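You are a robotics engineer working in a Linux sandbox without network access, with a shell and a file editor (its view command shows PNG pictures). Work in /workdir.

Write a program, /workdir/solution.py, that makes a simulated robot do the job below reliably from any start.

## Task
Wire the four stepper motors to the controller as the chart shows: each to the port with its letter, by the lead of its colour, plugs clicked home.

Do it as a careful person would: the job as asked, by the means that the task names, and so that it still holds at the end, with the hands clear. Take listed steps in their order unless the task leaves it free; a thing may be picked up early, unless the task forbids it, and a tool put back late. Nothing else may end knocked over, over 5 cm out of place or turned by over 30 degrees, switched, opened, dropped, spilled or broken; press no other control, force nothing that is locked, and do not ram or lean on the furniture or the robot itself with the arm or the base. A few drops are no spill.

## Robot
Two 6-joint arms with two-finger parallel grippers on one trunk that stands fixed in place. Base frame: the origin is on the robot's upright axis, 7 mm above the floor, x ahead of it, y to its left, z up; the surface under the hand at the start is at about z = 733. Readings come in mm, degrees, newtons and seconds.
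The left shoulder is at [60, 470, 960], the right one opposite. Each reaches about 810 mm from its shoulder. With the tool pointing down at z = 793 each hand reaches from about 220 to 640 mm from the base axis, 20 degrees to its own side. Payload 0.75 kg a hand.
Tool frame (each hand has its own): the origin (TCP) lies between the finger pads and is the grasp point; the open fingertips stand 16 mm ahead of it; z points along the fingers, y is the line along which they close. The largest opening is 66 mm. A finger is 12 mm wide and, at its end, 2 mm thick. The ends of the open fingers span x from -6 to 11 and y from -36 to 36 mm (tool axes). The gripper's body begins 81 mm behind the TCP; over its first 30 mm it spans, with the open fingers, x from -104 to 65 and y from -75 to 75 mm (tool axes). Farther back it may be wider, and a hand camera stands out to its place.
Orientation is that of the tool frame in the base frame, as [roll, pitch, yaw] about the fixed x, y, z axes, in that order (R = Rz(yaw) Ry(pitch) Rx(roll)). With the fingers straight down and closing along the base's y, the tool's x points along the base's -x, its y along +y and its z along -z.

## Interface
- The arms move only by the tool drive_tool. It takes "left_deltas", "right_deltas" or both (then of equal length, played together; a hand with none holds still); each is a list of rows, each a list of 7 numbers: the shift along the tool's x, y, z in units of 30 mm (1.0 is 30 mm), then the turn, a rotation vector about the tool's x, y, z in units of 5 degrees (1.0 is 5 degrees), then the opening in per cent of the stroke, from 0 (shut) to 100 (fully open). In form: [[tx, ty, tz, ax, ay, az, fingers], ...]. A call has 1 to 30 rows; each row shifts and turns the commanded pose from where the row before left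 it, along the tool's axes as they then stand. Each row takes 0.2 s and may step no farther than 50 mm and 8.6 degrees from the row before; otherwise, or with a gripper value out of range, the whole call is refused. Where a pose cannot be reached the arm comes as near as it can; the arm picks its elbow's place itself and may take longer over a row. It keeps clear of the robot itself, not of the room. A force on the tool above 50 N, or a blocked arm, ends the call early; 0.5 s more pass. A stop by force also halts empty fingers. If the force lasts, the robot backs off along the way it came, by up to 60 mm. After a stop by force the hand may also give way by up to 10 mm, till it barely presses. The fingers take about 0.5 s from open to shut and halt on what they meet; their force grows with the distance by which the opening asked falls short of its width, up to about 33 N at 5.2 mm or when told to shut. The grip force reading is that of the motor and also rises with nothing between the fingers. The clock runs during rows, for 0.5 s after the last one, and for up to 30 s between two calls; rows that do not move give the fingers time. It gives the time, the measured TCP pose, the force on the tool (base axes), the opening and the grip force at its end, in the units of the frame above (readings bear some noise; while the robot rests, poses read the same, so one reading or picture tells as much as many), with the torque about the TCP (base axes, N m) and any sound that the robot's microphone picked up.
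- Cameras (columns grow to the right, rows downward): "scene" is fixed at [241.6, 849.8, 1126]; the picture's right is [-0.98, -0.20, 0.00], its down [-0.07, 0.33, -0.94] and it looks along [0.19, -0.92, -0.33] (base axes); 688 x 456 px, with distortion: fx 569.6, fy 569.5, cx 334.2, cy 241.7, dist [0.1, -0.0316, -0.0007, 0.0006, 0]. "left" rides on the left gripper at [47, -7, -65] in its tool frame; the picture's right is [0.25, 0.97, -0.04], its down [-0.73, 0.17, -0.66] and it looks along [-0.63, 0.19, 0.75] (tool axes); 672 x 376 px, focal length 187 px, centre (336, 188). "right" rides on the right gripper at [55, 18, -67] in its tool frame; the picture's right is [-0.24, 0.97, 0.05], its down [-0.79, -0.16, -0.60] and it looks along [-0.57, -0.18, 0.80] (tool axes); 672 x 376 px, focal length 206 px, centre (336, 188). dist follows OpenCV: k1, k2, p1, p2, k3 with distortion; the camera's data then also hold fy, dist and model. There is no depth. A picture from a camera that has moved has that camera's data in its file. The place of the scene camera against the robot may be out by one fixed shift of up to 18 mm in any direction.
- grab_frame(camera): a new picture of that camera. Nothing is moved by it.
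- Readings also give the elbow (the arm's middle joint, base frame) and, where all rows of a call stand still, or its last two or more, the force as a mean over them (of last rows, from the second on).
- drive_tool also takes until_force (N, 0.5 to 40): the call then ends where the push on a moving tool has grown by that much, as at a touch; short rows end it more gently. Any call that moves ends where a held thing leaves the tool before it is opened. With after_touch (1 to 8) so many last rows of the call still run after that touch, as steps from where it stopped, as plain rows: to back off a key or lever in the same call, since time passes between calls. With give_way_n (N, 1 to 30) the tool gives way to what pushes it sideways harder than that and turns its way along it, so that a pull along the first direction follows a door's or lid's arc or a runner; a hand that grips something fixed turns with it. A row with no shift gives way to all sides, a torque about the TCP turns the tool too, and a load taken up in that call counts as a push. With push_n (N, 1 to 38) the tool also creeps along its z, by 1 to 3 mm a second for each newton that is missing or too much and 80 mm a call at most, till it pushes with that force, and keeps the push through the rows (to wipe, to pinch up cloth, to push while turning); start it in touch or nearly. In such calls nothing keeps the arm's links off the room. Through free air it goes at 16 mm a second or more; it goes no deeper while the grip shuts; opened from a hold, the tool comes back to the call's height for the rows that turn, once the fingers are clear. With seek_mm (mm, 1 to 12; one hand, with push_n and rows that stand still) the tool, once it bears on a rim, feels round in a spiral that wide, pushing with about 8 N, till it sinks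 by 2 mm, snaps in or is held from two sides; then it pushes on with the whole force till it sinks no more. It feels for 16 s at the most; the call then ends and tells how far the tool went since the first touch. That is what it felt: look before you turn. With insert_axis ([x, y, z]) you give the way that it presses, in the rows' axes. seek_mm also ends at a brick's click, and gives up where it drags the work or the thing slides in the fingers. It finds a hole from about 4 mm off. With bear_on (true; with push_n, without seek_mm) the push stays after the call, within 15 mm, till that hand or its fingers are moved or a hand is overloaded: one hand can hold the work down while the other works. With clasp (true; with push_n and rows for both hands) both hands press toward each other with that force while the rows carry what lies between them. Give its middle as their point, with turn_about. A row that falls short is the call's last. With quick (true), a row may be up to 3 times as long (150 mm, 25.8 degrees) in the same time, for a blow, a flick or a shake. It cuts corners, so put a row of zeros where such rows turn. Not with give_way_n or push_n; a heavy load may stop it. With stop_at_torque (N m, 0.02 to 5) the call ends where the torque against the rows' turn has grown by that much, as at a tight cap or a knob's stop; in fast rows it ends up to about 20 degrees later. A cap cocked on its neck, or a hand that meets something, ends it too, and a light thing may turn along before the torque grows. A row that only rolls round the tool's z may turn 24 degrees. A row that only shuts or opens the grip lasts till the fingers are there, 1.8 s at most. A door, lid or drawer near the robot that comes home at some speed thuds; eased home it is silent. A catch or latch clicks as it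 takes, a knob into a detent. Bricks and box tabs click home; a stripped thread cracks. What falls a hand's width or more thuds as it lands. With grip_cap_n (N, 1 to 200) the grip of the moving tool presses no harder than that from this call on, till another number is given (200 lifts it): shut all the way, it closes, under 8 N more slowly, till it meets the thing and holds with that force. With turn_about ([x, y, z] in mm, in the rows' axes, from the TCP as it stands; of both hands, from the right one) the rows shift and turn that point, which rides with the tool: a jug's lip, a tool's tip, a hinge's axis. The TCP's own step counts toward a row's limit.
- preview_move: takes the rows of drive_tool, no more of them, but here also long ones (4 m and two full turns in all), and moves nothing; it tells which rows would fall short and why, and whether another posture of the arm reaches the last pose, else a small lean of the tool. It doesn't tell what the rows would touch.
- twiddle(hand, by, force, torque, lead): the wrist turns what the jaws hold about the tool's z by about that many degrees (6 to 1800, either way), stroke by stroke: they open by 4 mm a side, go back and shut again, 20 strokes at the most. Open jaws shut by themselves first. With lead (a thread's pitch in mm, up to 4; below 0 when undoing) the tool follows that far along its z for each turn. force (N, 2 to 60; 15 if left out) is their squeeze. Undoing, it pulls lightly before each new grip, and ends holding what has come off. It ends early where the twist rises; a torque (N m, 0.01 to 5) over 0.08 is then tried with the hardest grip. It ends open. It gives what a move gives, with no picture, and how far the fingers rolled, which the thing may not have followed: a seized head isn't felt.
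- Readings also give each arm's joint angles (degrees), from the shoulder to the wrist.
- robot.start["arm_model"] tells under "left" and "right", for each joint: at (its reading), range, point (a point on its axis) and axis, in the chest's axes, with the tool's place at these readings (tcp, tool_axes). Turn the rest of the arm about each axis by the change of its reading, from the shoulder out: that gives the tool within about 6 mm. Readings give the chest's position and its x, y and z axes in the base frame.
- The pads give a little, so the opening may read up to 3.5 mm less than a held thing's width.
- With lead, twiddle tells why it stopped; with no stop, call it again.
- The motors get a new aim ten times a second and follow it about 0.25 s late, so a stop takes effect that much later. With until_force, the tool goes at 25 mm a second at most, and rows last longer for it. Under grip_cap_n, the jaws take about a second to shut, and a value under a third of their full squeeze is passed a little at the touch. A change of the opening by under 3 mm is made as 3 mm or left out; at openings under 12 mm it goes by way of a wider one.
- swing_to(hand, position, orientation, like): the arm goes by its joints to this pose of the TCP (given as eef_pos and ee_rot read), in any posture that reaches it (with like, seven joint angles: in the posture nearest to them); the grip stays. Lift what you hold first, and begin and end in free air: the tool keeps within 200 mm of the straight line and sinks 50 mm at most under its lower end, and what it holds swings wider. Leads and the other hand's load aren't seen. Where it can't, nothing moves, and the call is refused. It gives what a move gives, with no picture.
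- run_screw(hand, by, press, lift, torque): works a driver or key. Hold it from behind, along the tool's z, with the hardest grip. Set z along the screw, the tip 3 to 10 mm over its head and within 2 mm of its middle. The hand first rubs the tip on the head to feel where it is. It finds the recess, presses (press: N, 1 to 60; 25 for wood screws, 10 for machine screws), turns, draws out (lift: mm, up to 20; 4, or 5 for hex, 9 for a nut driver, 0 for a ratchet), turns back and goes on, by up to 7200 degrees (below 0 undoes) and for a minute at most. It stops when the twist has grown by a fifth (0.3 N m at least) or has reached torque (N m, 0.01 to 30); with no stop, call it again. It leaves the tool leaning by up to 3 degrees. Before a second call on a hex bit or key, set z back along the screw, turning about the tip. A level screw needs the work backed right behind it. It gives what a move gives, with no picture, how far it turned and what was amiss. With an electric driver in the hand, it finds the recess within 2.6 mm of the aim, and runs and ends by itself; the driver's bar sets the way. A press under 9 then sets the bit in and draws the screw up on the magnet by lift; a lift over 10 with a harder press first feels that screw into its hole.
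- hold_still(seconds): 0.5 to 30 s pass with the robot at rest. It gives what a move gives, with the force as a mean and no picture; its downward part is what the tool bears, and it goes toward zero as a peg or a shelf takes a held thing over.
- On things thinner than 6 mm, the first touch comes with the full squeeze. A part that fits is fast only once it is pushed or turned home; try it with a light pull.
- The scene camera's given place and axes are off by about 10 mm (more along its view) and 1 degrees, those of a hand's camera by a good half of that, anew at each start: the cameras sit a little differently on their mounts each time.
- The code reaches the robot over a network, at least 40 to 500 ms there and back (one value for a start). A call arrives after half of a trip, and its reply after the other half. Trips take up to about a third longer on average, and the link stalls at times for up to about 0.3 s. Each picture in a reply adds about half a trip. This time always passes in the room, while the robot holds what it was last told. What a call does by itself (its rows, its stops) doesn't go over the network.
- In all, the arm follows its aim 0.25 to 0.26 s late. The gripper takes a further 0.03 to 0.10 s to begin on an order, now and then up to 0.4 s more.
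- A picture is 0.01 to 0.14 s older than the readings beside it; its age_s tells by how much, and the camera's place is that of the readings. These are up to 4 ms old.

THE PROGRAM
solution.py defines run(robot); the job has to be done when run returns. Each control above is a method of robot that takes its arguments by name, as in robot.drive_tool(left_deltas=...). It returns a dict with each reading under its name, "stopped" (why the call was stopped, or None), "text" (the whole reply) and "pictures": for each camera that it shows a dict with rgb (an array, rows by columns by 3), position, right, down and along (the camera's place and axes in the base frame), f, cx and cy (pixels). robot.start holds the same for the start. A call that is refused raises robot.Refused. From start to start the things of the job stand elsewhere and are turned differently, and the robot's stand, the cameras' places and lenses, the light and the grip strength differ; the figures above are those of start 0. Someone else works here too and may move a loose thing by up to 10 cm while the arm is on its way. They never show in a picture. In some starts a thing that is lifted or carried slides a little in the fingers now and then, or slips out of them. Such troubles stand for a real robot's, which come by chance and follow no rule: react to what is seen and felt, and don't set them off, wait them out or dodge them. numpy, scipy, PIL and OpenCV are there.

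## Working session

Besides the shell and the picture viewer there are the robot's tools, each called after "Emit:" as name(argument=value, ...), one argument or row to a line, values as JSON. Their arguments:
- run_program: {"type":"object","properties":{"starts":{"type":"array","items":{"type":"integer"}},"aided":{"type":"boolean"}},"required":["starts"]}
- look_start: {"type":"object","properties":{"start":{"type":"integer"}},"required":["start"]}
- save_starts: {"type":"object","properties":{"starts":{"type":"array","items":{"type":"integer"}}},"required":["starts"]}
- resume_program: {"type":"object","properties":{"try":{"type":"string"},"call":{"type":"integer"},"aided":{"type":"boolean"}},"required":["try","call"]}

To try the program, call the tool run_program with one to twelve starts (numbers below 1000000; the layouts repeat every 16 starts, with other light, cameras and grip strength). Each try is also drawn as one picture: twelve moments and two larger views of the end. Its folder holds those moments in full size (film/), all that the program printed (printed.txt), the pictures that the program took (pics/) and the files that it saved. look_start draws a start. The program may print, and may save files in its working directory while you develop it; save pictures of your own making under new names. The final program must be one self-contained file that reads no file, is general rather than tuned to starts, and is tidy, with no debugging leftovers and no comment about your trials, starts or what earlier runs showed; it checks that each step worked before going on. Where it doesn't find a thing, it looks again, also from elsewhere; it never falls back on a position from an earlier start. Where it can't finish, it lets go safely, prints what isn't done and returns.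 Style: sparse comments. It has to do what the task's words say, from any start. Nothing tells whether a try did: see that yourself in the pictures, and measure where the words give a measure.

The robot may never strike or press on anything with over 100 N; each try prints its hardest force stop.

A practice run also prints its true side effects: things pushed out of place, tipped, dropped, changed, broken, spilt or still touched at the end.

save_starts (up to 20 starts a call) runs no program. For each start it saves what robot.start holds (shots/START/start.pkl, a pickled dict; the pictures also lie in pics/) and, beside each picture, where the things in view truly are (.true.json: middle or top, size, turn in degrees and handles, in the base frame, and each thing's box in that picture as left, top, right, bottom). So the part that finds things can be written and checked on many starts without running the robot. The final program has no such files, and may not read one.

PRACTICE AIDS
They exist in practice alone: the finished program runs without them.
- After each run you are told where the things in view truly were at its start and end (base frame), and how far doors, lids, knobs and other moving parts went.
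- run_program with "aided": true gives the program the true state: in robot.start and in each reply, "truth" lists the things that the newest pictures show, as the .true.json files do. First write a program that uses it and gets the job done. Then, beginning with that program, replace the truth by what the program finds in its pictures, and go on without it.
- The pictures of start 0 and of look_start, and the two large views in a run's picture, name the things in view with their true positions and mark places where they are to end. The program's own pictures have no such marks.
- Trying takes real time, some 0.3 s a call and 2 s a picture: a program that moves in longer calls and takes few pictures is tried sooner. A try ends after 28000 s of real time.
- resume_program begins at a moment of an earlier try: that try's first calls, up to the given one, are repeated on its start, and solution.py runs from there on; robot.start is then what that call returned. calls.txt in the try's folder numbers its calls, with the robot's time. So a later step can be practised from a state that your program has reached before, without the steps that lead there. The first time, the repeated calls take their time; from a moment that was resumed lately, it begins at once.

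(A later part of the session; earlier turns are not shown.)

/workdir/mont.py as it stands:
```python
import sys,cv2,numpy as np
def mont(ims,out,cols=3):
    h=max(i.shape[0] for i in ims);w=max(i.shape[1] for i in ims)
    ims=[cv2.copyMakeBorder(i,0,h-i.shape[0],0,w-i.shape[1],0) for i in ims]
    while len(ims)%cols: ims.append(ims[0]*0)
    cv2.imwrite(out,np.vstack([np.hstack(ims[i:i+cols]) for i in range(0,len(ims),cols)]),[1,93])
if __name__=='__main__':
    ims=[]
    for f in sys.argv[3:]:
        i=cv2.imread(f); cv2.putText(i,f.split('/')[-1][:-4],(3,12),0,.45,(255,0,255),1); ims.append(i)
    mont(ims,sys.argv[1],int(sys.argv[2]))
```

```bash
cd /workdir && cat src/g_job.py
```

```text
# ---------------------------------------------------------------- the job

PINCH = np.array([3.35, 0, 13])
OPEN, NOSE, STAND_OFF, TRAVEL = 27.0, 9.0, 22.0, 150.0
LYING, HELD, SEATED = (4, 4, 1.5, 1, 1, 10), (4, 0.7, 2, 1.5, 1.5, 2), (3, 0.7, 0.4, 1, 1, 1.5)
STUDY = [(-75, 230, 125, -25, 50), (-100, 200, 135, -50, 40), (-70, 170, 150, 0, 20), (-110, 170, 150, 90, 30),
         (-100, 140, 135, 55, 35), (-95, 70, 125, 20, 45), (-90, 130, 110, 0, 50)]
PROBES = [(0, 0), (0, 0), (0, 1.8), (0, -1.8), (1.8, 0), (-1.8, 0), (0, 3.5), (0, -3.5)]


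class End:
    """One end of a lead, and the socket that it belongs in."""

    def __init__(self, colour, row, letter, k):
        self.colour, self.row, self.letter, self.k = colour, row, letter, k
        self.place, self.other, self.tries = None, None, 0

    def __str__(self):
        return f"{self.colour} lead to {self.letter} of the {self.row.name}"

    @property
    def home(self):
        return self.k in self.row.taken


def hold(lean, flip=0, back=15):
    """A plug's pose in the tool frame when it is pinched by its sides."""
    return pose(PINCH) @ inv(hand_pose((-back, 0, 1.5), flip, lean))


def raised(T, plug, up, back=0):
    return shifted(T, EZ * up - plug[:3, 0] * back)


class Job:
    def __init__(self, robot):
        self.bench = Bench()
        self.arms = [Arm(robot, hand, self.bench) for hand in HANDS]
        self.arm, self.ends, self.ground = None, [], None
        self.hand = hand_points(OPEN)
        for row in ROWS:
            row.taken.clear()

    # ---- getting about

    def park(self):
        if self.arm:
            self.travel(hand_pose((280, self.arm.side * 380, 1000), self.arm.side * 70, 10))
            self.arm = None

    def use(self, arm):
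        if arm is not self.arm:
            self.park()
            self.arm = arm

    def travel(self, T):
        """Moves the empty hand to a pose, crossing the bench above everything on it."""
        arm, top = self.arm, self.bench.height + TRAVEL
        if norm(arm.tool[:2, 3] - T[:2, 3]) < 20 and norm(unstep(inv(arm.tool) @ T)[3:]) < 20:
            return arm.go(T)
        up, over = (shifted(X, EZ * max(top - X[2, 3], 0)) for X in (arm.tool, T))
        if up[2, 3] > arm.tool[2, 3] + 8:
            arm.go(up)
        if arm.route(arm.tool, over) is None:
            arm.go(hand_pose((340, arm.side * 230, 940), arm.side * 90, 10))
        arm.go(over)
        if over[2, 3] > T[2, 3]:
            arm.go(T)

    def view_from(self, T):
        if not self.arm.reaches(T):
            return None
        self.travel(T)
        return self.arm.look()

    def nearer_first(self, point):
        return sorted(self.arms, key=lambda arm: norm(point - arm.chain.shoulder))

    # ---- looking the bench over

    def study(self, arm):
        """Views both rows from many postures, to learn where they are and how the arm's readings err."""
        bench, side, views = self.bench, arm.side, []
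        self.use(arm)
        for x, y, z, lean in ((400, 110, 880, 60), (350, 60, 880, 65), (440, 170, 880, 55), (330, 150, 930, 55)):
            arm.go(hand_pose((x, side * y, z), 0, lean))
            views.append(arm.look())
            if all([bench.sight(views[-1], row, rough=True) for row in ROWS]):
                break
        if not bench.seen >= {arm, *ROWS}:
            raise Trouble("the controller and the motors weren't found")
        for n, (x, y, z, yaw, lean) in enumerate(STUDY):
            T = hand_pose((bench.frame[0, 3] + x, side * y, bench.height + z), side * yaw, lean)
            if arm.reaches(T) and arm.route(arm.tool, T):
                arm.go(T)
                views.append(arm.look())
                for row in ROWS:
                    bench.sight(views[-1], row, rough=n < 2)
        bench.sight_fingers(views)
        note(arm.error, bench.x[-10:], bench.height)  #dbg
        arm.opening = OPEN
        return views

    def read_row(self, row):
        for x, y, z in ((-110, 0, 110), (-140, 30, 110), (-80, -30, 100), (-170, 0, 130)):
            T = self.bench.row_pose(row) @ hand_pose((x, y, z), 0, 60)
            if self.arm.reaches(T):
                self.arm.go(T)
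                view = self.arm.look()
                self.bench.sight(view, row)
                tag = pose(np.array([row.tag_x, 0, row.tag_z]) * self.bench.size)
                letters = read_letters([letter_scores(view, self.bench.socket(row, k) @ tag, 14.5) for k in range(4)])
                if letters:
                    return letters
        raise Trouble(f"the letters on the {row.name} can't be read")

    def read_wall(self):
        for x, y, z, lean in ((-190, -50, 190, 102), (-230, -60, 170, 105), (-150, -70, 210, 100), (-210, -110, 220, 95)):
            view = self.view_from(self.bench.frame @ hand_pose((x, y, z), 0, lean))
            chart = view and read_chart(view, self.bench.frame @ pose(EX * 130))
            if chart:
                return chart
        raise Trouble("the chart can't be read")

    def scan(self, arm, shift=0):
        self.use(arm)
        spots = ((320, 90, 0), (450, 260, 0), (300, 290, 0), (340, 390, 70))[:3 + (arm.side > 0)]
        views = [self.view_from(hand_pose((x + shift, arm.side * y, self.bench.height + 185), arm.side * yaw, 15))
                 for x, y, yaw in spots]
        return [view for view in views if view]

    def survey(self):
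        left, right = self.arms
        for self.arm in self.arms:
            self.park()
        views = self.study(right)
        letters = [None, self.read_row(ROWS[1])]
        chart = self.read_wall()
        scans = self.scan(right)
        views += self.study(left)
        letters[0] = self.read_row(ROWS[0])
        scans += self.scan(left)
        self.ground = Ground(self.bench, views + scans)
        LOG["ground"] = self.ground.heights  #dbg
        for colour, pair in chart.items():
            a, b = (End(colour, row, letter, order.index(letter)) for row, letter, order in zip(ROWS, pair, letters))
            a.other, b.other = b, a
            self.ends += [a, b]
        self.allot(scans)

    # ---- finding the plugs

    def loose_plugs(self, view, end, centre, reach):
        """Plugs of this lead that lie near a point, leaving out the ones in sockets."""
        eye = view.cam[:3, 3]
        plugs = find_plugs(view, end.colour, centre - reach, centre + reach)
        for seated in (end, end.other):
            if seated.home:
                ray = apply(self.bench.socket(seated.row, seated.k), -13 * EX) - eye
                plugs = [(s, P) for s, P in plugs if norm(np.cross(apply(P, -13 * EX) - eye, ray)) > 20 * norm(ray)]
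        return [(score - norm(P[:2, 3] - eye[:2]) / 1500, P) for score, P in plugs]

    def allot(self, views):
        """Gives each open end one of its lead's plugs, the left one to the socket on the left."""
        for first in self.ends[::2]:
            ends = [end for end in (first, first.other) if not end.home]
            if not ends:
                continue
            places = []
            found = [plug for view in views for plug in self.loose_plugs(view, first, view.cam[:3, 3], 300)]
            for _, P in sorted(found, key=lambda plug: -plug[0]):
                if all(norm(P[:3, 3] - Q[:3, 3]) > 35 for Q in places):
                    places.append(P)
            places = (places + [None, None])[:len(ends)]

            def way(order):
                return sum(norm(P[:3, 3] - self.bench.socket(end.row, end.k)[:3, 3]) ** 2
                           for end, P in zip(ends, order) if P is not None)

            for end, P in zip(ends, min(itertools.permutations(places), key=way)):
                end.place = P
                note(str(end), None if P is None else (P[:3, 3], round(heading(P))))  #dbg

    def spot(self, view, end):
        """Finds an end's plug near where it was last seen."""
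        plugs = [P for _, P in self.loose_plugs(view, end, end.place[:3, 3], 135)]
        if end.other.place is not None and not end.other.home:
            plugs = [P for P in plugs if norm(P[:3, 3] - end.other.place[:3, 3]) > norm(P[:3, 3] - end.place[:3, 3]) / 2]
        for P in sorted(plugs, key=lambda P: norm(P[:3, 3] - end.place[:3, 3])):
            P = fit_plug(view, end.colour, P, LYING)
            if P is not None:
                end.place = level(P[:3, 3], heading(P))
                return True
        return False

    def peek(self, end):
        """Looks down on an end's plug, and searches the bench for it if it has gone."""
        for shift in (0, 50, -40, None):
            if end.place is not None:
                p = np.r_[end.place[:2, 3], self.bench.height + TRAVEL]
                self.use(self.nearer_first(p)[0])
                for yaw in (20, 75):
                    view = self.view_from(level(p, self.arm.side * yaw) @ hand_pose((-70, 0, 0), 0, 25))
                    if view and self.spot(view, end):
                        return view
            if shift is not None:
                arms = sorted(self.arms, key=lambda arm: arm is not self.arm)
                self.allot([view for arm in arms for view in self.scan(arm, shift)])
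        raise Trouble("its plug wasn't found")

    # ---- planning

    def path(self, arm, H, start, goal):
        """Tool poses that carry a plug, held as H, from start to goal without touching anything."""
        A, B = start @ inv(H), goal @ inv(H)
        if not (arm.reaches(A) and arm.reaches(B) and self.ground.clear([A, B], self.hand)):
            return None
        if abs((arm.joints_for(A) - arm.joints_for(B))[[3, 5]].sum()) > 215:
            return None
        laden = np.r_[self.hand, apply(H, corners((-30, -9, -9), (NOSE, 9, 7)))]
        for up, back in ((45, 15), (45, 60), (80, 25), (80, 70), (135, 45)):
            stops = [A, raised(A, start, up, back), raised(B, goal, max(up + start[2, 3] - goal[2, 3], 20), 10), B]
            legs = [arm.route(a, b) for a, b in zip(stops, stops[1:])]
            if all(legs) and arm.reaches(shifted(stops[1], EZ * (TRAVEL - up))):
                if self.ground.clear(legs[0] + legs[2], self.hand) and self.ground.clear(legs[1], laden):
                    return stops
        return None

    def plan_plugging(self, end, start):
        """An arm, a hold and a path that take a plug from start into its socket."""
        socket = self.bench.socket(end.row, end.k)
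        holds = [hold(40), hold(34), hold(45), hold(28), hold(45, back=21)]
        for margin, arm, H in itertools.product((9, 3), self.nearer_first(start[:3, 3]), holds):
            if arm.reaches(socket @ inv(H), margin):
                stops = self.path(arm, H, start, socket @ pose(-EX * (NOSE + STAND_OFF)))
                if stops:
                    return arm, H, stops
        return None

    def resting_places(self, end):
        """Free places on the mat from which a plug can be taken to its socket, best first."""
        others = [e.place[:3, 3] for e in self.ends if e is not end and not e.home and e.place is not None]
        socket = self.bench.socket(end.row, end.k)
        for x, y, yaw in itertools.product((-110, -150, -80), (0, -50, 50, -100, 100), (0, 35, -35)):
            P = socket @ level((x, y, 7 - SOCKET_HEIGHT), yaw)
            if all(norm(P[:3, 3] - p) > 60 for p in others) and self.plan_plugging(end, P):
                yield P

    def plan_moving(self, end):
        """An arm, a hold and a path that lay a plug down at a better place."""
        holds = [(arm, hold(lean, flip, 13)) for lean in (25, 10, 40, -5, -20) for flip in (0, 180)
                 for arm in self.nearer_first(end.place[:3, 3])]
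        holds = [(arm, H) for arm, H in holds
                 if arm.reaches(end.place @ inv(H)) and self.ground.clear([end.place @ inv(H)], self.hand)]
        for goal in self.resting_places(end) if holds else ():
            for arm, H in holds:
                stops = self.path(arm, H, end.place, goal)
                if stops:
                    return arm, H, stops
        return None

    # ---- handling a plug

    def pick(self, end, H, over):
        """Pinches an end's plug and lifts it. Gives its pose in the tool frame."""
        arm, planned = self.arm, end.place
        arm.opening = OPEN
        self.travel(over)
        for up in (24, 0):
            if not self.spot(arm.look(), end):
                raise Trouble("its plug has gone")
            moved = unstep(inv(planned) @ end.place)
            if norm(moved[:3]) > 12 or norm(moved[3:]) > 20:
                raise Trouble("its plug has moved")
            T = shifted(end.place @ inv(H), EZ * up)
            if up:
                arm.go(shifted(T, EZ * 8))
                arm.glide(PINCH, apply(T, PINCH))
            else:
                arm.glide(PINCH, apply(T, PINCH) + EZ * 13)
                arm.glide(PINCH, apply(T, PINCH) + EZ * 4)
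                arm.glide(PINCH, apply(T, PINCH))
        P = fit_plug(arm.look(), end.colour, end.place, LYING)
        if P is None or abs(apply(inv(P) @ arm.tool, PINCH) - apply(inv(H), PINCH)).max() > 5:
            raise Trouble("its plug isn't between the fingers")
        note("pinch at", apply(inv(P) @ arm.tool, PINCH), "plug z", P[2, 3] - self.bench.height, "miss", apply(arm.tool, PINCH) - apply(T, PINCH))  #dbg
        x, _, z, _, pitch, _ = unstep(inv(H) @ inv(arm.tool) @ level(P[:3, 3], heading(P)))
        arm.grip(0)
        note("width", arm.width, arm.width / self.bench.size)  #dbg
        if not self.holding():
            raise Trouble("the fingers didn't close on the plug's sides")
        arm.go(over)
        return H @ step([x, 0, z, 0, pitch, 0])

    def holding(self):
        return abs(self.arm.width - 17 * self.bench.size) < 1.7

    def see_held(self, view, end, H):
        P = fit_plug(view, end.colour, self.arm.tool @ H, HELD) if self.holding() else None
        if P is None:
            raise Trouble("its plug slipped")
        return inv(self.arm.tool) @ P

    def see_socket(self, view, end):
        fit = self.bench.sight(view, end.row)
        socket = self.bench.socket(end.row, end.k)
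        return pose(apply(view.cam @ fit.T, end.row.port(end.k, fit.size)), socket[:3, :3]) if fit else socket

    def push_home(self, socket, tip):
        """Pushes harder and harder while the nose sinks into the socket. True if it clicks home."""
        arm = self.arm
        T, lag = arm.tool, arm.chain.joints(arm.aim) - arm.q

        def depth():
            return apply(inv(socket) @ arm.tool, tip)[0]

        def push(force):
            rest = shifted(T, socket[:3, 0] * (depth() - apply(inv(socket) @ T, tip)[0]))
            text = arm.press(rest, tip, socket[:3, 0] * force, lag)
            note("  push", force, apply(inv(socket) @ arm.tool, tip), arm.force)  #dbg
            return "snap" in text or "click" in text

        clicked = False
        for force in range(4, 44, 4):
            clicked = push(force)
            if clicked or norm(arm.force) > 42 or force >= 12 and depth() < 2:
                break
        return push(-4) or clicked

    def insert(self, end, H):
        arm, correction = self.arm, np.zeros(3)
        nose = EX * NOSE * self.bench.size
        for y, z in PROBES:
            socket = self.bench.socket(end.row, end.k)
            arm.go(socket @ pose(-nose - EX * STAND_OFF) @ inv(H))
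            arm.glide(apply(H, nose), apply(socket, (-13, y, z)), pace=3)
            view = arm.look()
            socket = self.see_socket(view, end) @ pose((0, y, z))
            H = self.see_held(view, end, H)
            tip = apply(H, nose) + correction
            arm.creep(tip, socket, 1.2)
            note("probe", y, z, apply(inv(socket) @ arm.tool, tip), unstep(inv(socket) @ arm.tool @ H)[3:], arm.q)  #dbg
            if self.push_home(socket, tip):
                return
            sight = tip - view.in_tool[:3, 3]
            sunk = apply(inv(socket) @ arm.tool, tip)[0]
            if sunk < 2 and not correction.any():
                slope = max(socket[:3, 0] @ arm.tool[:3, :3] @ sight / norm(sight), 0.3)
                correction = sight / norm(sight) * np.clip(-sunk / slope, -3, 3)
            arm.glide(tip, apply(socket, -EX * 14), pace=3)
        raise Trouble("its plug wouldn't go in")

    def seated(self, view, end):
        socket = self.see_socket(view, end)
        P = fit_plug(view, end.colour, socket, SEATED)
        return P is not None and (inv(socket) @ P)[0, 3] > -1.6

    def let_go(self):
        arm = self.arm
        arm.grip(OPEN)
        arm.go(shifted(arm.tool, EZ * 25 - arm.tool[:3, 2] * 20))

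    def plug_in(self, end, arm, H, stops):
        self.use(arm)
        H = self.pick(end, H, stops[1])
        end.place = stops[2] @ H
        arm.go(stops[2])
        self.insert(end, H)
        end.row.taken.add(end.k)
        self.let_go()
        if not self.seated(arm.look(), end):
            note("NOT SEATED")  #dbg

    def move(self, end, arm, H, stops):
        self.use(arm)
        H = self.pick(end, H, stops[1])
        end.place = stops[3] @ H
        arm.go(stops[2])
        arm.glide(PINCH, apply(stops[3], PINCH) + EZ)
        self.let_go()

    def drag(self, end, view):
        """Draws a plug out of a tight spot by its cord."""
        bench, plug = self.bench, apply(end.place, -13 * EX)
        grid = level_grid(*(np.arange(c - 350, c + 350, 1.5) for c in plug[:2]), bench.height + 2)
        cord = grid[view.at(end.colour, grid) > 0.3]
        local = apply(inv(bench.frame), plug)
        out = np.clip(local, (-220, -220, -99), (-150, 220, 99)) - local - EX
        hand, tips = hand_points(18), pose((-PINCH[0], 0, -TIP_Z))
        for distance in range(45, 350, 12):
            piece = cord[abs(norm(cord - plug) - distance) < 9]
            if len(piece) < 12:
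                continue
            centre = piece.mean(0)
            _, spread, axes = np.linalg.svd((piece - centre) / np.sqrt(len(piece)), full_matrices=False)
            if spread[1] > 2.2 or spread[0] > 9:
                continue
            goal = apply(inv(bench.frame), centre) + out / norm(out) * (80 + distance / 2)
            goal = apply(bench.frame, np.clip(goal, (-260, -280, 14), (-90, 280, 14)))
            yaw = np.degrees(np.arctan2(axes[0, 1], axes[0, 0]))
            for arm, flip in itertools.product(self.nearer_first(centre), (0, 180)):
                A, B = (hand_pose(p, yaw + flip, 0) @ tips for p in (centre, goal))
                stops = [shifted(A, EZ * TRAVEL), shifted(A, EZ * 15), B]
                legs = [arm.route(a, b) for a, b in zip(stops, stops[1:])]
                if arm.reaches(A) and all(legs) and self.ground.clear([A] + legs[1], hand):
                    note("drag", distance, centre, goal, arm.hand)  #dbg
                    self.use(arm)
                    arm.opening = 18
                    self.travel(shifted(A, EZ * 25))
                    for up in (10, 2, -3):
                        arm.glide(PINCH, apply(A, PINCH) + EZ * up)
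                    arm.grip(0)
                    note("cord width", arm.width)  #dbg
                    arm.go(stops[1])
                    arm.go(B)
                    self.let_go()
                    return
        raise Trouble("its plug is out of the hand's reach")

    def lay_down(self, end):
        """Gets rid of whatever the hand holds, gently, and lifts the hand."""
        arm = self.arm
        if arm.opening == 0 and arm.width > 8:
            p = apply(inv(self.bench.frame) @ arm.tool, PINCH)
            if p[2] > 16:
                arm.go(shifted(arm.tool, self.bench.frame[:3, 0] * min(-90 - p[0], 0)))
                arm.glide(PINCH, np.r_[apply(arm.tool, PINCH)[:2], self.bench.height + 11])
                end.place = pose(apply(arm.tool, PINCH))
        self.let_go()

    def work_on(self, end):
        view = self.peek(end)
        note("WORK", str(end), end.place[:3, 3], heading(end.place))  #dbg
        plan = self.plan_plugging(end, end.place)
        if plan:
            return self.plug_in(end, *plan)
        plan = self.plan_moving(end)
        note("MOVE" if plan else "DRAG")  #dbg
        return self.move(end, *plan) if plan else self.drag(end, view)

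    def urgency(self, end):
        """Plugs at the bench's edge come first; those that gave trouble wait."""
        if end.place is None:
            return -500
        inland = self.ground.value(self.ground.inland, end.place[:3, 3])
        near = self.nearer_first(end.place[:3, 3])[0] is self.arm
        return -min(inland, 45) + 5 * near + 10 * end.other.home - 100 * (end.tries // 3)

    def wire(self):
        while True:
            open_ends = [end for end in self.ends if not end.home and end.tries < 9]
            if not open_ends:
                return
            end = max(open_ends, key=self.urgency)
            end.tries += 1
            try:
                self.work_on(end)
            except Trouble as trouble:
                print(f"{end}: {trouble}")
                note("TROUBLE", trouble)  #dbg
                self.lay_down(end)


def run(robot):
    job = Job(robot)
    job.survey()
    job.wire()
    job.park()
    print("Not done:", [str(end) for end in job.ends if not end.home])
```

```bash
cd /workdir && cat src/c_vision.py
```

```text
# ---------------------------------------------------------------- pictures

COLOURS = ("red", "yellow", "green", "blue")
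TIP_Z, TIP_X = 16.0, (-1.6, 8.3)


def ramp(x, low, high):
    return np.clip((x - low) / (high - low), 0, 1)


def sample(image, uv, mode=cv2.INTER_LINEAR):
    uv = np.asarray(uv, np.float32)
    return cv2.remap(image, uv[..., 0], uv[..., 1], mode)


def fill_hull(image, uv, value):
    hull = cv2.convexHull(np.round(np.clip(uv, -3000, 3000) * 8).astype(np.int32))
    cv2.fillConvexPoly(image, hull, value, shift=3)


def finger_sections(width, side):
    """Corners of a finger's cross-sections in the tool frame, from the tip back."""
    sections = [(TIP_Z, TIP_X, (0, 1.7)), (-32, (-19, 19), (4.5, 23)), (-50, (-27, 28), (6, 36)),
                (-81, (-27, 28), (8, 40))]
    return [np.array([(x, side * (width / 2 + y), z) for x in xs for y in ys]) for z, xs, ys in sections]


class View:
    """A hand camera's picture, with the arm's readings and the colour maps made from it."""

    def __init__(self, picture, arm):
        self.rgb = np.asarray(picture["rgb"], np.float32)
        self.f, self.centre = picture["f"], np.array([picture["cx"], picture["cy"]]) - 0.5
        axes = np.array([picture["right"], picture["down"], picture["along"]]).T
        self.arm, self.q, self.width = arm, arm.q, arm.width
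        self.mount = inv(arm.chain.tool(self.q)) @ pose(picture["position"], Rotation.from_matrix(axes).as_matrix())
        self.maps = {}

    @property
    def cam(self):
        return self.arm.true_tool(self.q) @ self.in_tool

    @property
    def in_tool(self):
        return self.mount @ step(self.arm.error[-6:])

    def pixels(self, points):
        uv = points[..., :2] / np.maximum(points[..., 2:], 2) * self.f + self.centre
        return np.clip(uv, -5000, 5000)

    def on_plane(self, uv, z):
        """Where the rays of these pixels meet a level plane; far away if they don't."""
        cam = self.cam
        rays = np.concatenate([(uv - self.centre) / self.f, np.ones_like(uv[..., :1])], -1) @ cam[:3, :3].T
        return cam[:3, 3] + rays * (z - cam[2, 3]) / np.minimum(rays[..., 2:], -1e-3)

    def at(self, name, points):
        """A map's values at a grid of points in the room."""
        return sample(self[name], self.pixels(apply(inv(self.cam), points)))

    def __getitem__(self, name):
        if name not in self.maps:
            self.maps[name] = np.asarray(self.make(name), np.float32)
        return self.maps[name]

    def make(self, name):
        r, g, b = cv2.split(self.rgb)
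        if name == "grey":
            return (r + g + b) / 3
        if name == "pale":
            return np.minimum(np.minimum(r, g), b)
        if name == "clear":
            mask = np.ones(r.shape, np.uint8)
            for side in (1, -1):
                uv = [self.pixels(apply(inv(self.in_tool), s)) for s in finger_sections(self.width, side)]
                for near, far in zip(uv, uv[1:]):
                    fill_hull(mask, np.r_[near, far], 0)
            return cv2.erode(mask, np.ones((5, 5), np.uint8))
        if name == "tint":
            logs = np.log(cv2.GaussianBlur(self.rgb, (0, 0), 0.7) + 6)
            return logs[..., [0, 2]] - logs[..., [1]]
        if name == "mat tint":
            uv = np.stack(np.meshgrid(np.arange(0.0, r.shape[1], 4), np.arange(0.0, r.shape[0], 4)), -1)
            tint = self["tint"][::4, ::4]
            mat = self.arm.bench.on_mat(self.on_plane(uv, self.arm.bench.height)) & (self["clear"][::4, ::4] > 0)
            mat &= (tint[..., 0] < -0.1) & (self["grey"][::4, ::4] > 20)
            if mat.sum() > 300:
                self.arm.mat_tint = np.median(tint[mat], 0)
            return self.arm.mat_tint
        u, v = cv2.split(self["tint"])
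        mu, mv = self["mat tint"]
        if name.endswith(" edge"):
            return {"red": r - g, "yellow": (r + g) / 2 - b, "blue": b - np.maximum(g, r),
                    "green": g - np.maximum(r * np.exp(-mu), b * np.exp(-mv))}[name[:-5]]
        lit = ramp(np.maximum(np.maximum(r, g), b), 15, 30)
        if name == "red":
            return lit * ramp(u, 0.4, 0.7) * ramp(v, -0.9, -0.6) * ramp(v, 0.6, 0.4)
        if name == "yellow":
            return lit * ramp(v - mv / 2, -0.3, -0.6) * ramp(u, -0.2, -0.03) * ramp(u, 0.65, 0.45)
        if name == "blue":
            return lit * ramp(v - mv / 2, 0.2, 0.45) * ramp(u, 0.0, -0.2)
        if name == "green":
            return lit * ramp(np.minimum(0.75 * (mu - u), 1.3 * (mv - v)), 0.1, 0.26)
        if name == "white":
            return ramp(np.hypot(u + 0.02, v - mv / 4), 0.28, 0.16) * self["pale"]
        if name == "flat":
            mat = lit * ramp(np.hypot(0.8 * (u - mu + 0.02), v - mv), 0.17, 0.11)
            shade = np.percentile(np.r_[self["grey"][mat * self["clear"] > 0.9], 100], 70)
            return np.max([mat * ramp(self["grey"], 1.5 * shade, 1.25 * shade), *(self[c] for c in COLOURS)], 0)
        raise KeyError(name)


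# ---------------------------------------------------------------- fitting outlines

def panel(x, half, low, high, sense=1):
    """Edges (start, end, way to the bright side) of an upright rectangle."""
    points = np.array([(x, half, high), (x, -half, high), (x, -half, low), (x, half, low)], float)
    return [(a, b, sense * (points.mean(0) - (a + b) / 2)) for a, b in zip(points, np.roll(points, -1, 0))]


def silhouette(box, eye):
    """Edges of a bright box's outline, keyed by the two faces (axis, end) that meet there."""
    box = np.array(box, float)
    seen = np.array([eye < box[0], eye > box[1]])
    edges = {}
    for (i, j), a, b in itertools.product(((0, 1), (0, 2), (1, 2)), (0, 1), (0, 1)):
        if seen[a, i] != seen[b, j]:
            ends = box.copy()
            ends[:, i], ends[:, j] = box[a, i], box[b, j]
            edges[i, a, j, b] = (*ends, box.mean(0) - ends.mean(0))
    return edges


class Shape:
    """A rigid thing, made of like units at fixed anchors; a unit's size may vary."""
    anchors = np.zeros((1, 3))
    solids = ()
    behind_fingers = True
    spacing = 4

    def edges(self, eye):
        """Pairs of a map's name and the unit's edges that show in it."""
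        raise NotImplementedError

    def boxes(self, size):
        return [anchor + size * np.array(box) for anchor in self.anchors for box in self.solids]

    def probes(self, view, T, size):
        """Visible points along the edges: anchor, offset from it, pixel, normal and map name."""
        eye = inv(T)[:3, 3]
        rows = [(anchor, edge, name) for anchor in self.anchors
                for name, edges in self.edges((eye - anchor) / size) for edge in edges]
        anchor, edge, name = (np.array(column) for column in zip(*rows))
        ends = view.pixels(apply(T, anchor[:, None] + size * edge[:, :2]))
        length = np.maximum(norm(ends[:, 0] - ends[:, 1]), 3)
        count = np.clip((length - 3) / self.spacing, 1, 14).astype(int)
        t = np.concatenate([0.5 + ((np.arange(n) + 0.5) / n - 0.5) * (1 - 3 / px) for n, px in zip(count, length)])
        anchor, edge, name = (np.repeat(column, count, 0) for column in (anchor, edge, name))
        along = edge[:, 1] - edge[:, 0]
        offset = edge[:, 0] + t[:, None] * along
        points = anchor + size * offset
        uv = view.pixels(apply(T, points))
        normal = (view.pixels(apply(T, points + 0.01 * along)) - uv)[:, ::-1] * [1, -1]
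        bright = view.pixels(apply(T, points + 0.01 * edge[:, 2])) - uv
        normal *= (np.sign((bright * normal).sum(1)) / (norm(normal) + 1e-12))[:, None]
        seen = (apply(T, points)[:, 2] > 15) & (uv > 5).all(1) & (uv < 2 * view.centre - 5).all(1)
        seen &= ~hidden(eye, points, self.boxes(size))
        if self.behind_fingers:
            seen &= sample(view["clear"], uv[None])[0] > 0.9
        return anchor[seen], offset[seen], uv[seen], normal[seen], name[seen]


class Fingers(Shape):
    behind_fingers = False

    def __init__(self, width):
        self.half = width / 2

    def edges(self, eye):
        edges = []
        for s in (1, -1):
            back, front = (TIP_X[0], s * (self.half - 0.1), TIP_Z), (TIP_X[1], s * (self.half - 0.1), TIP_Z)
            outer = (TIP_X[1], s * (self.half + 1.6), TIP_Z)
            edges += [(back, front, EZ), (back, (-20, s * (self.half + 5), -35), -EX),
                      (front, outer, EZ), (outer, (14.4, s * (self.half + 15.5), -15), EX)]
        return [("grey", edges)]


class Row(Shape):
    """Four sockets; the origin lies between them on their face, x into them, z up."""

    def __init__(self):
        self.taken = set()

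    def boxes(self, size):
        plugs = [self.port(k, size) + size * np.array(box) for k in self.taken for box in PlugShape.solids]
        return super().boxes(size) + [box + [[-1], [1]] for box in plugs]


class Controller(Row):
    name, pitch, tag_x, tag_z = "controller", 45.0, 0.0, 24.0
    solids = (((1, -93, -30), (90, 93, 39)),)

    def port(self, k, size):
        return EY * (1.5 - k) * self.pitch * size

    def edges(self, eye):
        one = panel(0, 7.3, -4.25, 4.25, -1) + panel(0, 12.25, -9.55, 9.55) + panel(0.05, 12.2, 14.2, 33.75)
        edges = [(a + self.port(k, 1), b + self.port(k, 1), c) for k in range(4) for a, b, c in one]
        return [("grey", edges + [((1.3, 80, -30.1), (1.3, -80, -30.1), -EZ)])]


class Motors(Row):
    name, pitch, tag_x, tag_z = "motors", 65.0, 12.9, 20.5
    anchors = np.outer(1.5 - np.arange(4), EY) * pitch
    socket = ((0, -13.15, -9.65), (12.95, 13.15, 9.65))
    solids = (socket, ((14, -17.4, -12), (55, 17.4, 37.8)), ((17, -21, -12), (55, 21, 37.8)),
              ((24, -10, 38), (44, 10, 64)))

    def port(self, k, size):
        return self.anchors[k]

    def edges(self, eye):
        edges = [e for key, e in silhouette(self.socket, eye).items() if key != (0, 1, 2, 1)]
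        edges += panel(0, 7.2, -4.05, 4.05, -1) + panel(self.tag_x, 12.4, 10.7, 30)[1::2]
        edges.append(((12.95, 17.4, 38.3), (12.95, -17.4, 38.3), EX))
        for screw in itertools.product((18.75, 49.75), (15.5, -15.5), (38.3,)):
            for out, along in ((EX, EY), (EY, EX), (-EX, EY), (-EY, EX)):
                edges.append((screw + 2.05 * out - along / 2, screw + 2.05 * out + along / 2, out))
        return [("pale", edges)]


class PlugShape(Shape):
    """Origin where the white nose leaves the body, x along the nose."""
    body = ((-26, -9, -7), (0, 9, 7))
    nose = ((0, -6.5, -3.5), (9, 6.5, 3.5))
    collar = ((-34, -4, -4), (-26, 4, 4))
    solids = (body, nose, collar)
    spacing = 2.5

    def __init__(self, colour):
        self.colour = colour

    def edges(self, eye):
        return [(self.colour + " edge", silhouette(self.body, eye).values()),
                ("pale", silhouette(self.nose, eye).values())]


def find_edges(view, uv, normal, names, reach):
    """The nearest strong rise along each normal: its pixel, and a weight that is 0 where there is none."""
    s = np.arange(-reach - 1, reach + 1.01, 0.5)
    profile = np.zeros((len(uv), len(s)))
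    for name in set(names):
        k = names == name
        line, across = uv[k, None] + s[:, None] * normal[k, None], normal[k, None, ::-1] * [1, -1]
        profile[k] = sum(sample(view[name], line + d * across, cv2.INTER_CUBIC) for d in (-1, 0, 1)) / 3
    slope, s = profile[:, 2:] - profile[:, :-2], s[2:-2]
    mid = slope[:, 1:-1]
    score = np.where((mid >= slope[:, 2:]) & (mid > slope[:, :-2]), mid, 0) * np.exp(-0.5 * (s / reach) ** 2)
    i, k = np.arange(len(uv)), score.argmax(1)
    a, b, c = slope[i, k], slope[i, k + 1], slope[i, k + 2]
    offset = s[k] + 0.25 * np.clip((a - c) / np.minimum(a - 2 * b + c, -1e-6), -1, 1)
    return uv + offset[:, None] * normal, np.minimum(b / 15, 1) * (score[i, k] > 3)


class Fit:
    """A shape's pose in the camera's frame and its size, refined on the edges in one or more pictures.

    spread gives how far the first guess may be out: mm (3), degrees (3) in the shape's axes, and size.
    """

    def __init__(self, pairs, T, size, spread, reaches=(4, 3, 2, 1.5)):
        x, prior = np.zeros(8), 1 / np.r_[spread, 0.2] ** 2
        self.T, self.size, self.count, self.share = T, size, 0, 0.0
        for reach in reaches:
            found = []
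            for view, shape in pairs:
                anchor, offset, uv, normal, names = shape.probes(view, T @ step(x), size + x[6])
                if len(uv) > 8:
                    found.append((view, anchor, offset, normal, *find_edges(view, uv, normal, names, reach)))
            if not found:
                return
            strength = np.concatenate([f[-1] for f in found])

            def misfit(x):
                return x[7] + np.concatenate([((v.pixels(apply(T @ step(x), a + (size + x[6]) * o)) - uv) * n).sum(1)
                                              for v, a, o, n, uv, _ in found])

            for _ in range(3):
                r, J = jacobian(misfit, x)
                weight = 4 * strength / (1 + (r / (0.3 * reach)) ** 2)
                information = J.T @ (J * weight[:, None])
                x = x - np.linalg.solve(information + np.diag(prior), J.T @ (weight * r) + prior * x)
        self.T, self.size = T @ step(x), size + x[6]
        self.count = int(((np.abs(misfit(x)) < 0.8) & (strength > 0)).sum())
        self.share = self.count / len(r)
        self.covariance = np.linalg.inv(information + np.diag([1e-4] * 6 + [1, prior[7]]))[:7, :7]
        self.found, self.bias = found, x[7]  #dbg


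def slide(view, shape, T, size, reach):
    """Turns the line of sight to a shape until its outline lies best on the picture's edges."""
    _, _, uv, normal, names = shape.probes(view, T, size)
    if len(uv) < 20:
        return T
    image = np.sqrt(cv2.GaussianBlur(view[names[0]], (0, 0), 1.2))
    slopes = np.dstack([cv2.Sobel(image, -1, 1, 0), cv2.Sobel(image, -1, 0, 1)])
    shifts = np.array(list(itertools.product(np.arange(-reach, reach + 1, 1.5), repeat=2)))
    score = np.clip((sample(slopes, uv + shifts[:, None]) * normal).sum(2), -6, 6).sum(1)
    a, b = (np.r_[(uv.mean(0) + d - view.centre) / view.f, 1] for d in (0, shifts[score.argmax()]))
    return pose(R=turn(np.degrees(np.cross(a, b)) / (a @ b))) @ T


def match(image, template):
    a, b = template.shape[0] // 2, template.shape[1] // 2
    grain = np.random.default_rng(0).normal(0, 0.5, image.shape).astype(np.float32)
    return np.pad(cv2.matchTemplate(np.sqrt(image) + grain, template.astype(np.float32), cv2.TM_CCOEFF_NORMED),
                  ((a, a), (b, b)))


def upright_grid(x, ys, zs):
    return np.stack(np.broadcast_arrays(x, ys[None], zs[:, None]), -1)


def search_row(view, shape):
    """Finds four evenly spaced sockets with tags over them, anywhere ahead of the robot."""
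    mm = 1.5
    ys, zs = np.arange(450, -450, -mm), np.arange(880, 680, -mm)
    Y, Z = np.meshgrid(np.arange(-9, 10) * mm, np.arange(-7, 8) * mm)

    def block(w, h):
        return ramp(abs(Y), w + mm / 2, w - mm / 2) * ramp(abs(Z), h + mm / 2, h - mm / 2)

    rows = []
    for x in range(460, 700, 20):
        socket = match(view.at("pale", upright_grid(x, ys, zs)), block(12.2, 9.3) - block(7, 4))
        tag = match(view.at("pale", upright_grid(x + shape.tag_x, ys, zs + shape.tag_z)),
                    block(12, 9.5) - 0.4 * block(6, 7))
        score = 0.6 * socket + 0.4 * cv2.dilate(tag, np.ones((3, 3)))
        peaks = np.argwhere((score == cv2.dilate(score, np.ones((11, 11)))) & (score > 0.35))
        peaks = sorted(sorted(peaks, key=lambda p: -score[tuple(p)])[:9], key=lambda p: p[1])
        for four in itertools.combinations(peaks, 4):
            r, c = np.array(four).T
            gaps = np.diff(four, axis=0) * mm
            rise, run = gaps.mean(0) / shape.pitch
            bend = norm(gaps[0] - 2 * gaps[1] + gaps[2]) + abs(gaps[0, 0] - gaps[2, 0])
            if abs(run - 1) < 0.15 and abs(rise) < 0.25 and bend < 8:
                rows.append((score[r, c].mean() - 0.01 * bend, np.c_[[x] * 4, ys[c], zs[r]]))
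    fits = []
    ports = np.array([shape.port(k, 1) for k in range(4)])
    for _, points in sorted(rows, key=lambda row: -row[0])[:3]:
        uv, T, x = view.pixels(apply(inv(view.cam), points)), inv(view.cam) @ pose(points.mean(0)), np.zeros(6)
        for _ in range(6):
            r, J = jacobian(lambda x: np.r_[(view.pixels(apply(T @ step(x), ports)) - uv).ravel(), x[3:] / 4], x)
            x = x - np.linalg.lstsq(J, r, rcond=None)[0]
        fits.append(Fit([(view, shape)], T @ step(x), 1.0, [30] * 3 + [6] * 3 + [0.04]))
    return max(fits, key=lambda fit: fit.share, default=None)


# ---------------------------------------------------------------- reading

STROKES = {"X": [[(-1, -1), (1, 1)], [(-1, 1), (1, -1)]],
           "Y": [[(-1, -1), (0, 0.1), (1, -1)], [(0, 0.1), (0, 1)]],
           "Z": [[(-0.85, -1), (0.85, -1), (-0.9, 1), (0.9, 1)]],
           "E": [[(0.85, -1), (-0.75, -1), (-0.75, 1), (0.9, 1)], [(-0.75, 0), (0.75, 0)]]}


def letter_scores(view, centre, height):
    """How well each letter of about this height fits on the upright face at a pose."""
    span = np.arange(22, -23, -1) * height / 20
    patch = view.at("grey", apply(centre, upright_grid(0, span, span)))
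    scores = []
    for strokes in STROKES.values():
        best = -1
        for tall, wide in itertools.product((7.5, 8.5, 9.5), (0.7, 0.85)):
            sheet = np.full((96, 96), 255, np.uint8)
            cv2.polylines(sheet, [np.int32(np.round(48 + 4 * tall * np.multiply(s, (wide, 1)))) for s in strokes],
                          False, 0, 12)
            template = cv2.GaussianBlur(cv2.resize(sheet, (24, 24), interpolation=cv2.INTER_AREA), (0, 0), 1.0)
            best = max(best, cv2.matchTemplate(patch, np.float32(template), cv2.TM_CCOEFF_NORMED)[5:-5, 5:-5].max())
        scores.append(best)
    return scores


def read_letters(scores):
    """The order of the four letters that fits four places best, or None if that isn't clear."""
    scores = np.array(scores)
    ranked = sorted(((scores[range(4), order].sum(), order) for order in itertools.permutations(range(4))))
    (second, _), (best, order) = ranked[-2:]
    note("letters", [list(STROKES)[k] for k in order], best, best - second)  #dbg
    return [list(STROKES)[k] for k in order] if best > 2.4 and best - second > 0.15 else None


def read_chart(view, wall):
    """Maps each lead's colour to the letters at the controller's and the motor's end of its bar."""
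    mm = 2.0
    ys, zs = np.arange(220, -220, -mm), np.arange(400, 90, -mm)
    grid = apply(wall, upright_grid(0, ys, zs))
    ends = [[], []]
    for colour in COLOURS:
        mask = cv2.morphologyEx(np.uint8(view.at(colour, grid) > 0.4), cv2.MORPH_OPEN, np.ones((5, 5), np.uint8))
        r, c = np.nonzero(mask)
        length = np.ptp(c) * mm if len(c) else 0
        if length < 120:
            return None
        for scores, tip, out in zip(ends, (c.min(), c.max()), (1, -1)):
            place = (0, ys[tip] + out * 0.145 * length, zs[r[abs(c - tip) < 8]].mean())
            scores.append(letter_scores(view, wall @ pose(place), 0.145 * length))
    ports, motors = read_letters(ends[0]), read_letters(ends[1])
    return ports and motors and dict(zip(COLOURS, zip(ports, motors)))


# ---------------------------------------------------------------- finding plugs

def level_grid(xs, ys, z):
    return np.stack(np.broadcast_arrays(xs[None], ys[:, None], z), -1)


def plug_stencils(eye, yaw, size, mm, n):
    """Weights for the colour map and the white map of a lying plug, as cast from eye on its mid plane."""
    T = level((0, 0, 0), yaw) @ pose(EX * 13 * size)
    masks = []
    for box in PlugShape.solids:
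        points = apply(T, corners(*box) * size)
        masks.append(np.zeros((n, n), np.uint8))
        fill_hull(masks[-1], (eye + (points - eye) * eye[2] / (eye[2] - points[:, 2:]))[:, :2] / mm + n // 2, 1)
    body, nose, collar = (m > 0 for m in masks)
    if apply(inv(T), eye)[0] > 0:
        body &= ~nose
    nose, collar = nose & ~body, collar & ~body
    ring = (cv2.dilate(masks[0], np.ones((7, 7), np.uint8)) > 0) & ~body

    def mean(mask):
        return np.float32(mask) / max(mask.sum(), 4)

    return np.float32(mean(body) - 0.8 * mean(ring)), np.float32(mean(nose) - mean(collar))


def find_plugs(view, colour, low, high):
    """Plugs of a colour that lie between two corners of the bench: (score, pose), best first."""
    bench, mm, n, slack = view.arm.bench, 1.5, 57, 8
    z, pad = bench.height + 7 * bench.size, n // 2 + slack
    xs, ys = (np.arange(a - pad * mm, b + pad * mm, mm) for a, b in zip(low[:2], high[:2]))
    grid = level_grid(xs, ys, z)
    tinted, white = view.at(colour, grid), view.at("white", grid)
    thickness = cv2.GaussianBlur(cv2.distanceTransform(np.uint8(tinted > 0.5), cv2.DIST_L2, 5), (0, 0), 1.5) * mm
    peaks = np.argwhere((thickness == cv2.dilate(thickness, np.ones((21, 21)))) & (thickness > 4.5))
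    peaks = [p for p in peaks if (p >= pad).all() and (p < np.array(tinted.shape) - pad).all()]
    plugs = []
    for r, c in sorted(peaks, key=lambda p: -thickness[tuple(p)])[:6]:
        window = np.s_[r - pad:r + pad + 1, c - pad:c + pad + 1]
        shade = np.percentile(view.at("grey", grid[window])[tinted[window] > 0.5], 75)
        bright = np.float32(ramp(white[window], 0.8 * shade, 1.3 * shade) if colour == "yellow"
                            else ramp(white[window], 1.1 * shade, 1.8 * shade))
        eye, options = view.cam[:3, 3] - grid[r, c], []
        for yaw in range(-180, 180, 8):
            body, nose = plug_stencils(eye, yaw, bench.size, mm, n)
            score = (cv2.matchTemplate(tinted[window], body, cv2.TM_CCORR)
                     + 0.4 * cv2.matchTemplate(bright, nose, cv2.TM_CCORR))
            _, top, _, (dc, dr) = cv2.minMaxLoc(score)
            options.append((top, yaw, r + dr - slack, c + dc - slack))
        top, yaw, r, c = max(options)
        if top > 0.6:
            plugs.append((top, level(grid[r, c], yaw) @ pose(EX * 13 * bench.size)))
    return sorted(plugs, key=lambda plug: -plug[0])



def fit_plug(view, colour, guess, spread):
    """A plug's pose in the room, refined from a guess; None if it isn't there."""
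    size, shape = view.arm.bench.size, PlugShape(colour)
    fit = Fit([(view, shape)], inv(view.cam) @ guess, size, [*spread, 1e-4], (6, 4, 3, 2, 1.5))
    top = apply(view.cam @ fit.T, level_grid(np.arange(-22.0, -3), np.arange(-5.0, 6), 7) * size)
    note("  plug", fit.count, fit.share, view.at(colour, top).mean(), unstep(inv(guess) @ view.cam @ fit.T))  #dbg
    LOG["views"][-1].setdefault("plugs", []).append((colour, guess, spread, view.cam @ fit.T, view.arm.bench.x.copy()))  #dbg
    return view.cam @ fit.T if fit.share > 0.55 and view.at(colour, top).mean() > 0.45 else None
```

```bash
cd /workdir && cat src/d_bench.py off.py exp/lib.py; ls runs | tail -5; ls runs/013_start1 | head
```

```text
# ---------------------------------------------------------------- the bench, and the arms' errors against it

ROWS = (Controller(), Motors())
ARM_SPREAD = np.r_[2, 1, 1, 3, 3, 3, 1e-3, 0.05, 0.05, 0.2, 0.2, 0.5, 6, 6, 8, 0.6, 0.6, 0.6]
SOCKET_HEIGHT = 28.5


class Bench:
    """Fits the two rows of sockets and both arms' joint and camera errors to all sightings of the rows."""

    def __init__(self):
        n = len(ARM_SPREAD)
        self.of_arm = {hand: np.arange(n) + k * n for k, hand in enumerate(HANDS)}
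        self.of_row = {row: np.arange(5) + 2 * n + 5 * k for k, row in enumerate(ROWS)}
        self.mean = np.r_[np.zeros(2 * n), [0, 0, 0, 0, 1.0] * 2]
        self.spread = np.r_[ARM_SPREAD, ARM_SPREAD, [1e3, 1e3, 1e3, 30, 0.05] * 2]
        self.x = self.mean.copy()
        self.terms, self.seen = [], set()

    def row_pose(self, row):
        x = self.x[self.of_row[row]]
        return level(x[:3], x[3])

    def socket(self, row, k):
        return self.row_pose(row) @ pose(row.port(k, self.x[self.of_row[row][4]]))

    @property
    def size(self):
        return np.mean([self.x[self.of_row[row][4]] for row in ROWS])

    @property
    def frame(self):
        """Midway between the rows, on the bench top."""
        return between(*map(self.row_pose, ROWS), 0.5) @ pose(-EZ * SOCKET_HEIGHT)

    @property
    def height(self):
        return self.frame[2, 3]

    def on_mat(self, points):
        p = apply(inv(self.frame), points)
        return (p[..., 0] > -300) & (p[..., 0] < -10) & (abs(p[..., 1]) < 300)

    def expect(self, view, row, x):
        """A row's pose in a view's camera frame, and its size, for the arm's and the row's unknowns x."""
        error, place = x[:-5], x[-5:]
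        cam = view.arm.true_tool(view.q, error) @ view.mount @ step(error[-6:])
        return inv(cam) @ level(place[:3], place[3]), place[4]

    def sight(self, view, row, rough=False):
        """Looks for a row in a view and, if it shows well, learns from it."""
        index = np.r_[self.of_arm[view.arm.hand], self.of_row[row]]
        T, size = self.expect(view, row, self.x[index])
        if row not in self.seen or view.arm not in self.seen:
            fit = search_row(view, row)
        elif rough:
            fit = Fit([(view, row)], slide(view, row, T, size, 18), size, [15] * 3 + [4] * 3 + [0.03], (5, 4, 3, 2, 1.5))
        else:
            fit = Fit([(view, row)], T, size, [3] * 3 + [0.7] * 3 + [0.01])
        note("sight", view.arm.hand, row.name, fit and (fit.count, round(fit.share, 2), unstep(inv(T) @ fit.T)))  #dbg
        if fit is None or fit.share < 0.7 or fit.count < 60:
            return None
        if row not in self.seen:
            self.mean[index[-5:-2]] = self.x[index[-5:-2]] = (view.cam @ fit.T)[:3, 3]
        self.seen |= {row, view.arm}

        def misfit(x):
            T, size = self.expect(view, row, x)
            return np.r_[unstep(inv(fit.T) @ T), size - fit.size]

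        self.learn(index, misfit, fit.covariance + np.diag([0.5] * 3 + [0.2] * 3 + [0.006]) ** 2)
        return fit

    def sight_fingers(self, views):
        """Learns how the camera sits on the hand from the fingers' outlines."""
        mount = views[0].mount
        fit = Fit([(view, Fingers(view.width)) for view in views], inv(views[0].in_tool), 1.0,
                  [2] * 3 + [0.7] * 3 + [1e-5], (8, 6, 4, 3, 2, 1.5))
        note("fingers", fit.count, fit.share, unstep(views[0].in_tool @ fit.T))  #dbg
        if fit.share > 0.6:
            self.learn(self.of_arm[views[0].arm.hand][-6:], lambda x: unstep(inv(mount @ step(x) @ fit.T)),
                       fit.covariance[:6, :6] + np.diag([0.25] * 3 + [0.3] * 3) ** 2)

    def learn(self, index, misfit, covariance):
        self.terms.append({"index": index, "misfit": misfit, "at": np.inf,
                           "whiten": np.linalg.inv(np.linalg.cholesky(covariance))})
        for n in range(5):
            normal, gradient = np.diag(self.spread ** -2.0), (self.x - self.mean) / self.spread ** 2
            for term in self.terms:
                i, x = term["index"], self.x[term["index"]]
                if np.abs(x - term["at"]).max() > 1.5:
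                    term["at"], term["slope"] = x, term["whiten"] @ jacobian(term["misfit"], x)[1]
                r, J = term["whiten"] @ term["misfit"](x), term["slope"]
                weight = 1 if n == 0 and term is self.terms[-1] else 1 / (1 + r @ r / 40)
                normal[np.ix_(i, i)] += weight * J.T @ J
                gradient[i] += weight * J.T @ r
            change = np.linalg.solve(normal, gradient)
            self.x = self.x - change
            if n and np.abs(change).max() < 0.05:
                break

import glob,pickle,sys,time
for f in sorted(glob.glob('/workdir/src/[a-y]_*.py')): exec(compile(open(f).read(),f,'exec'))
np.set_printoptions(precision=2,suppress=True,linewidth=200)
from mont import mont
QUIET=[1]
def note(*a):
    if not QUIET[0]: print(*a)
class FakeArm:
    def __init__(s,hand,model,bench): s.hand=hand;s.chain=Chain(model,[0,0,960]);s.bench=bench;s.mat_tint=np.array([-.28,-.1])
    @property
    def error(s): return s.bench.x[s.bench.of_arm[s.hand]]
    def true_tool(s,q,e=None):
        e=s.error if e is None else e
        return s.chain.tool(q+e[:6]+e[6:12]*s.chain.weight(q))
def load_old(run):
    L,M,am=pickle.load(open(run+'/log.pkl','rb')); b=Bench(); A={h:FakeArm(h,am[h],b) for h in HANDS}; V={h:[] for h in HANDS}
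    for l in L:
        h=l['h']
        if h=='scene': continue
        a=A[h];r=l['r'];a.q=a.chain.joints(pose(r[h+'_eef_pos'],Rotation.from_euler('xyz',r[h+'_ee_rot'],degrees=True).as_matrix()));a.width=r[h+'_width']
        if a.q is None: a.q=np.array(r[h+'_joint angles'])[JOINTS]
        v=View(l['pic'],a);v.truth=l['truth'];V[h].append(v)
    return b,V
def big(v,s=3): return cv2.resize(np.ascontiguousarray(v.rgb[...,::-1]).astype('u1'),None,fx=s,fy=s,interpolation=cv2.INTER_CUBIC)
def dots(im,uv,s,c,r=20):
    for p in uv: cv2.circle(im,tuple(np.round(((p+.5)*s-.5)*16).astype(int).tolist()),r,c,-1,cv2.LINE_AA,4)
def crop(im,c,w,h):
    return cv2.getRectSubPix(im,(w,h),(float(c[0]),float(c[1])))
def load(run):
    L=pickle.load(open(run+'/log.pkl','rb')); b=Bench(); A={h:FakeArm(h,L['model'][h],b) for h in HANDS}; V=[]
    fs=[f for f in glob.glob(run+'/pics/*.png') if int(f.split('/')[-1].split('_')[0])>0 and 'scene' not in f.split('/')[-1]]
    fs.sort(key=lambda f:int(f.split('/')[-1].split('_')[0]))
    for l,f in zip(L['views'],fs):
        a=A[l['hand']];a.q=l['q'];a.width=l['width'];a.mat_tint=l['tint']
        v=View(dict(l['pic'],rgb=cv2.imread(f)[...,::-1]),a);v.truth=l['truth'];v.n=l['n'];v.x=l['x'];v.file=f;V.append(v)
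    b.x=L['views'][-1]['x'].copy(); b.log=L; b.arms=A
    return b,V
def tagged(b,V,tag): return [v for v,l in zip(V,b.log['views']) if l.get('tag')==tag]
LOG={'views':[{}]}
def offline_job(run):
    b,V=load(run); j=Job.__new__(Job); j.bench=b; j.arms=[]; j.hand=hand_points(OPEN); j.ends=[]; j.arm=None
    for h in HANDS:
        a=Arm.__new__(Arm); a.hand=h;a.side=SIDE[h];a.bench=b;a.chain=b.arms[h].chain; j.arms.append(a)
    return j,b,V

import pickle
PINCH=np.array([3.35,0,13])
def restore(robot,run,call):
    L=pickle.load(open('/workdir/runs/'+run+'/log.pkl','rb'))
    bench=Bench(); arms=[Arm(robot,h,bench) for h in HANDS]
    bench.x=[v for v in L['views'] if v['n']<=call][-1]['x'].copy(); bench.mean=bench.x.copy(); bench.spread=np.r_[ARM_SPREAD*.1,ARM_SPREAD*.1,[1,1,1,.2,.001]*2]; bench.seen={*ROWS,*arms}
    for a in arms:
        m=[m for m in L['moves'] if m['hand']==a.hand and m['n']<=call][-1]; a.aim=m['aim']; a.opening=0 if a.width<19 else a.width
    CLOCK[1]=call
    return bench,arms
011_start9
012_start0
012_start1
013_start0
013_start1
calls.txt
film
film.png
log.pkl
notes.txt
pics
printed.txt
solution.py
```

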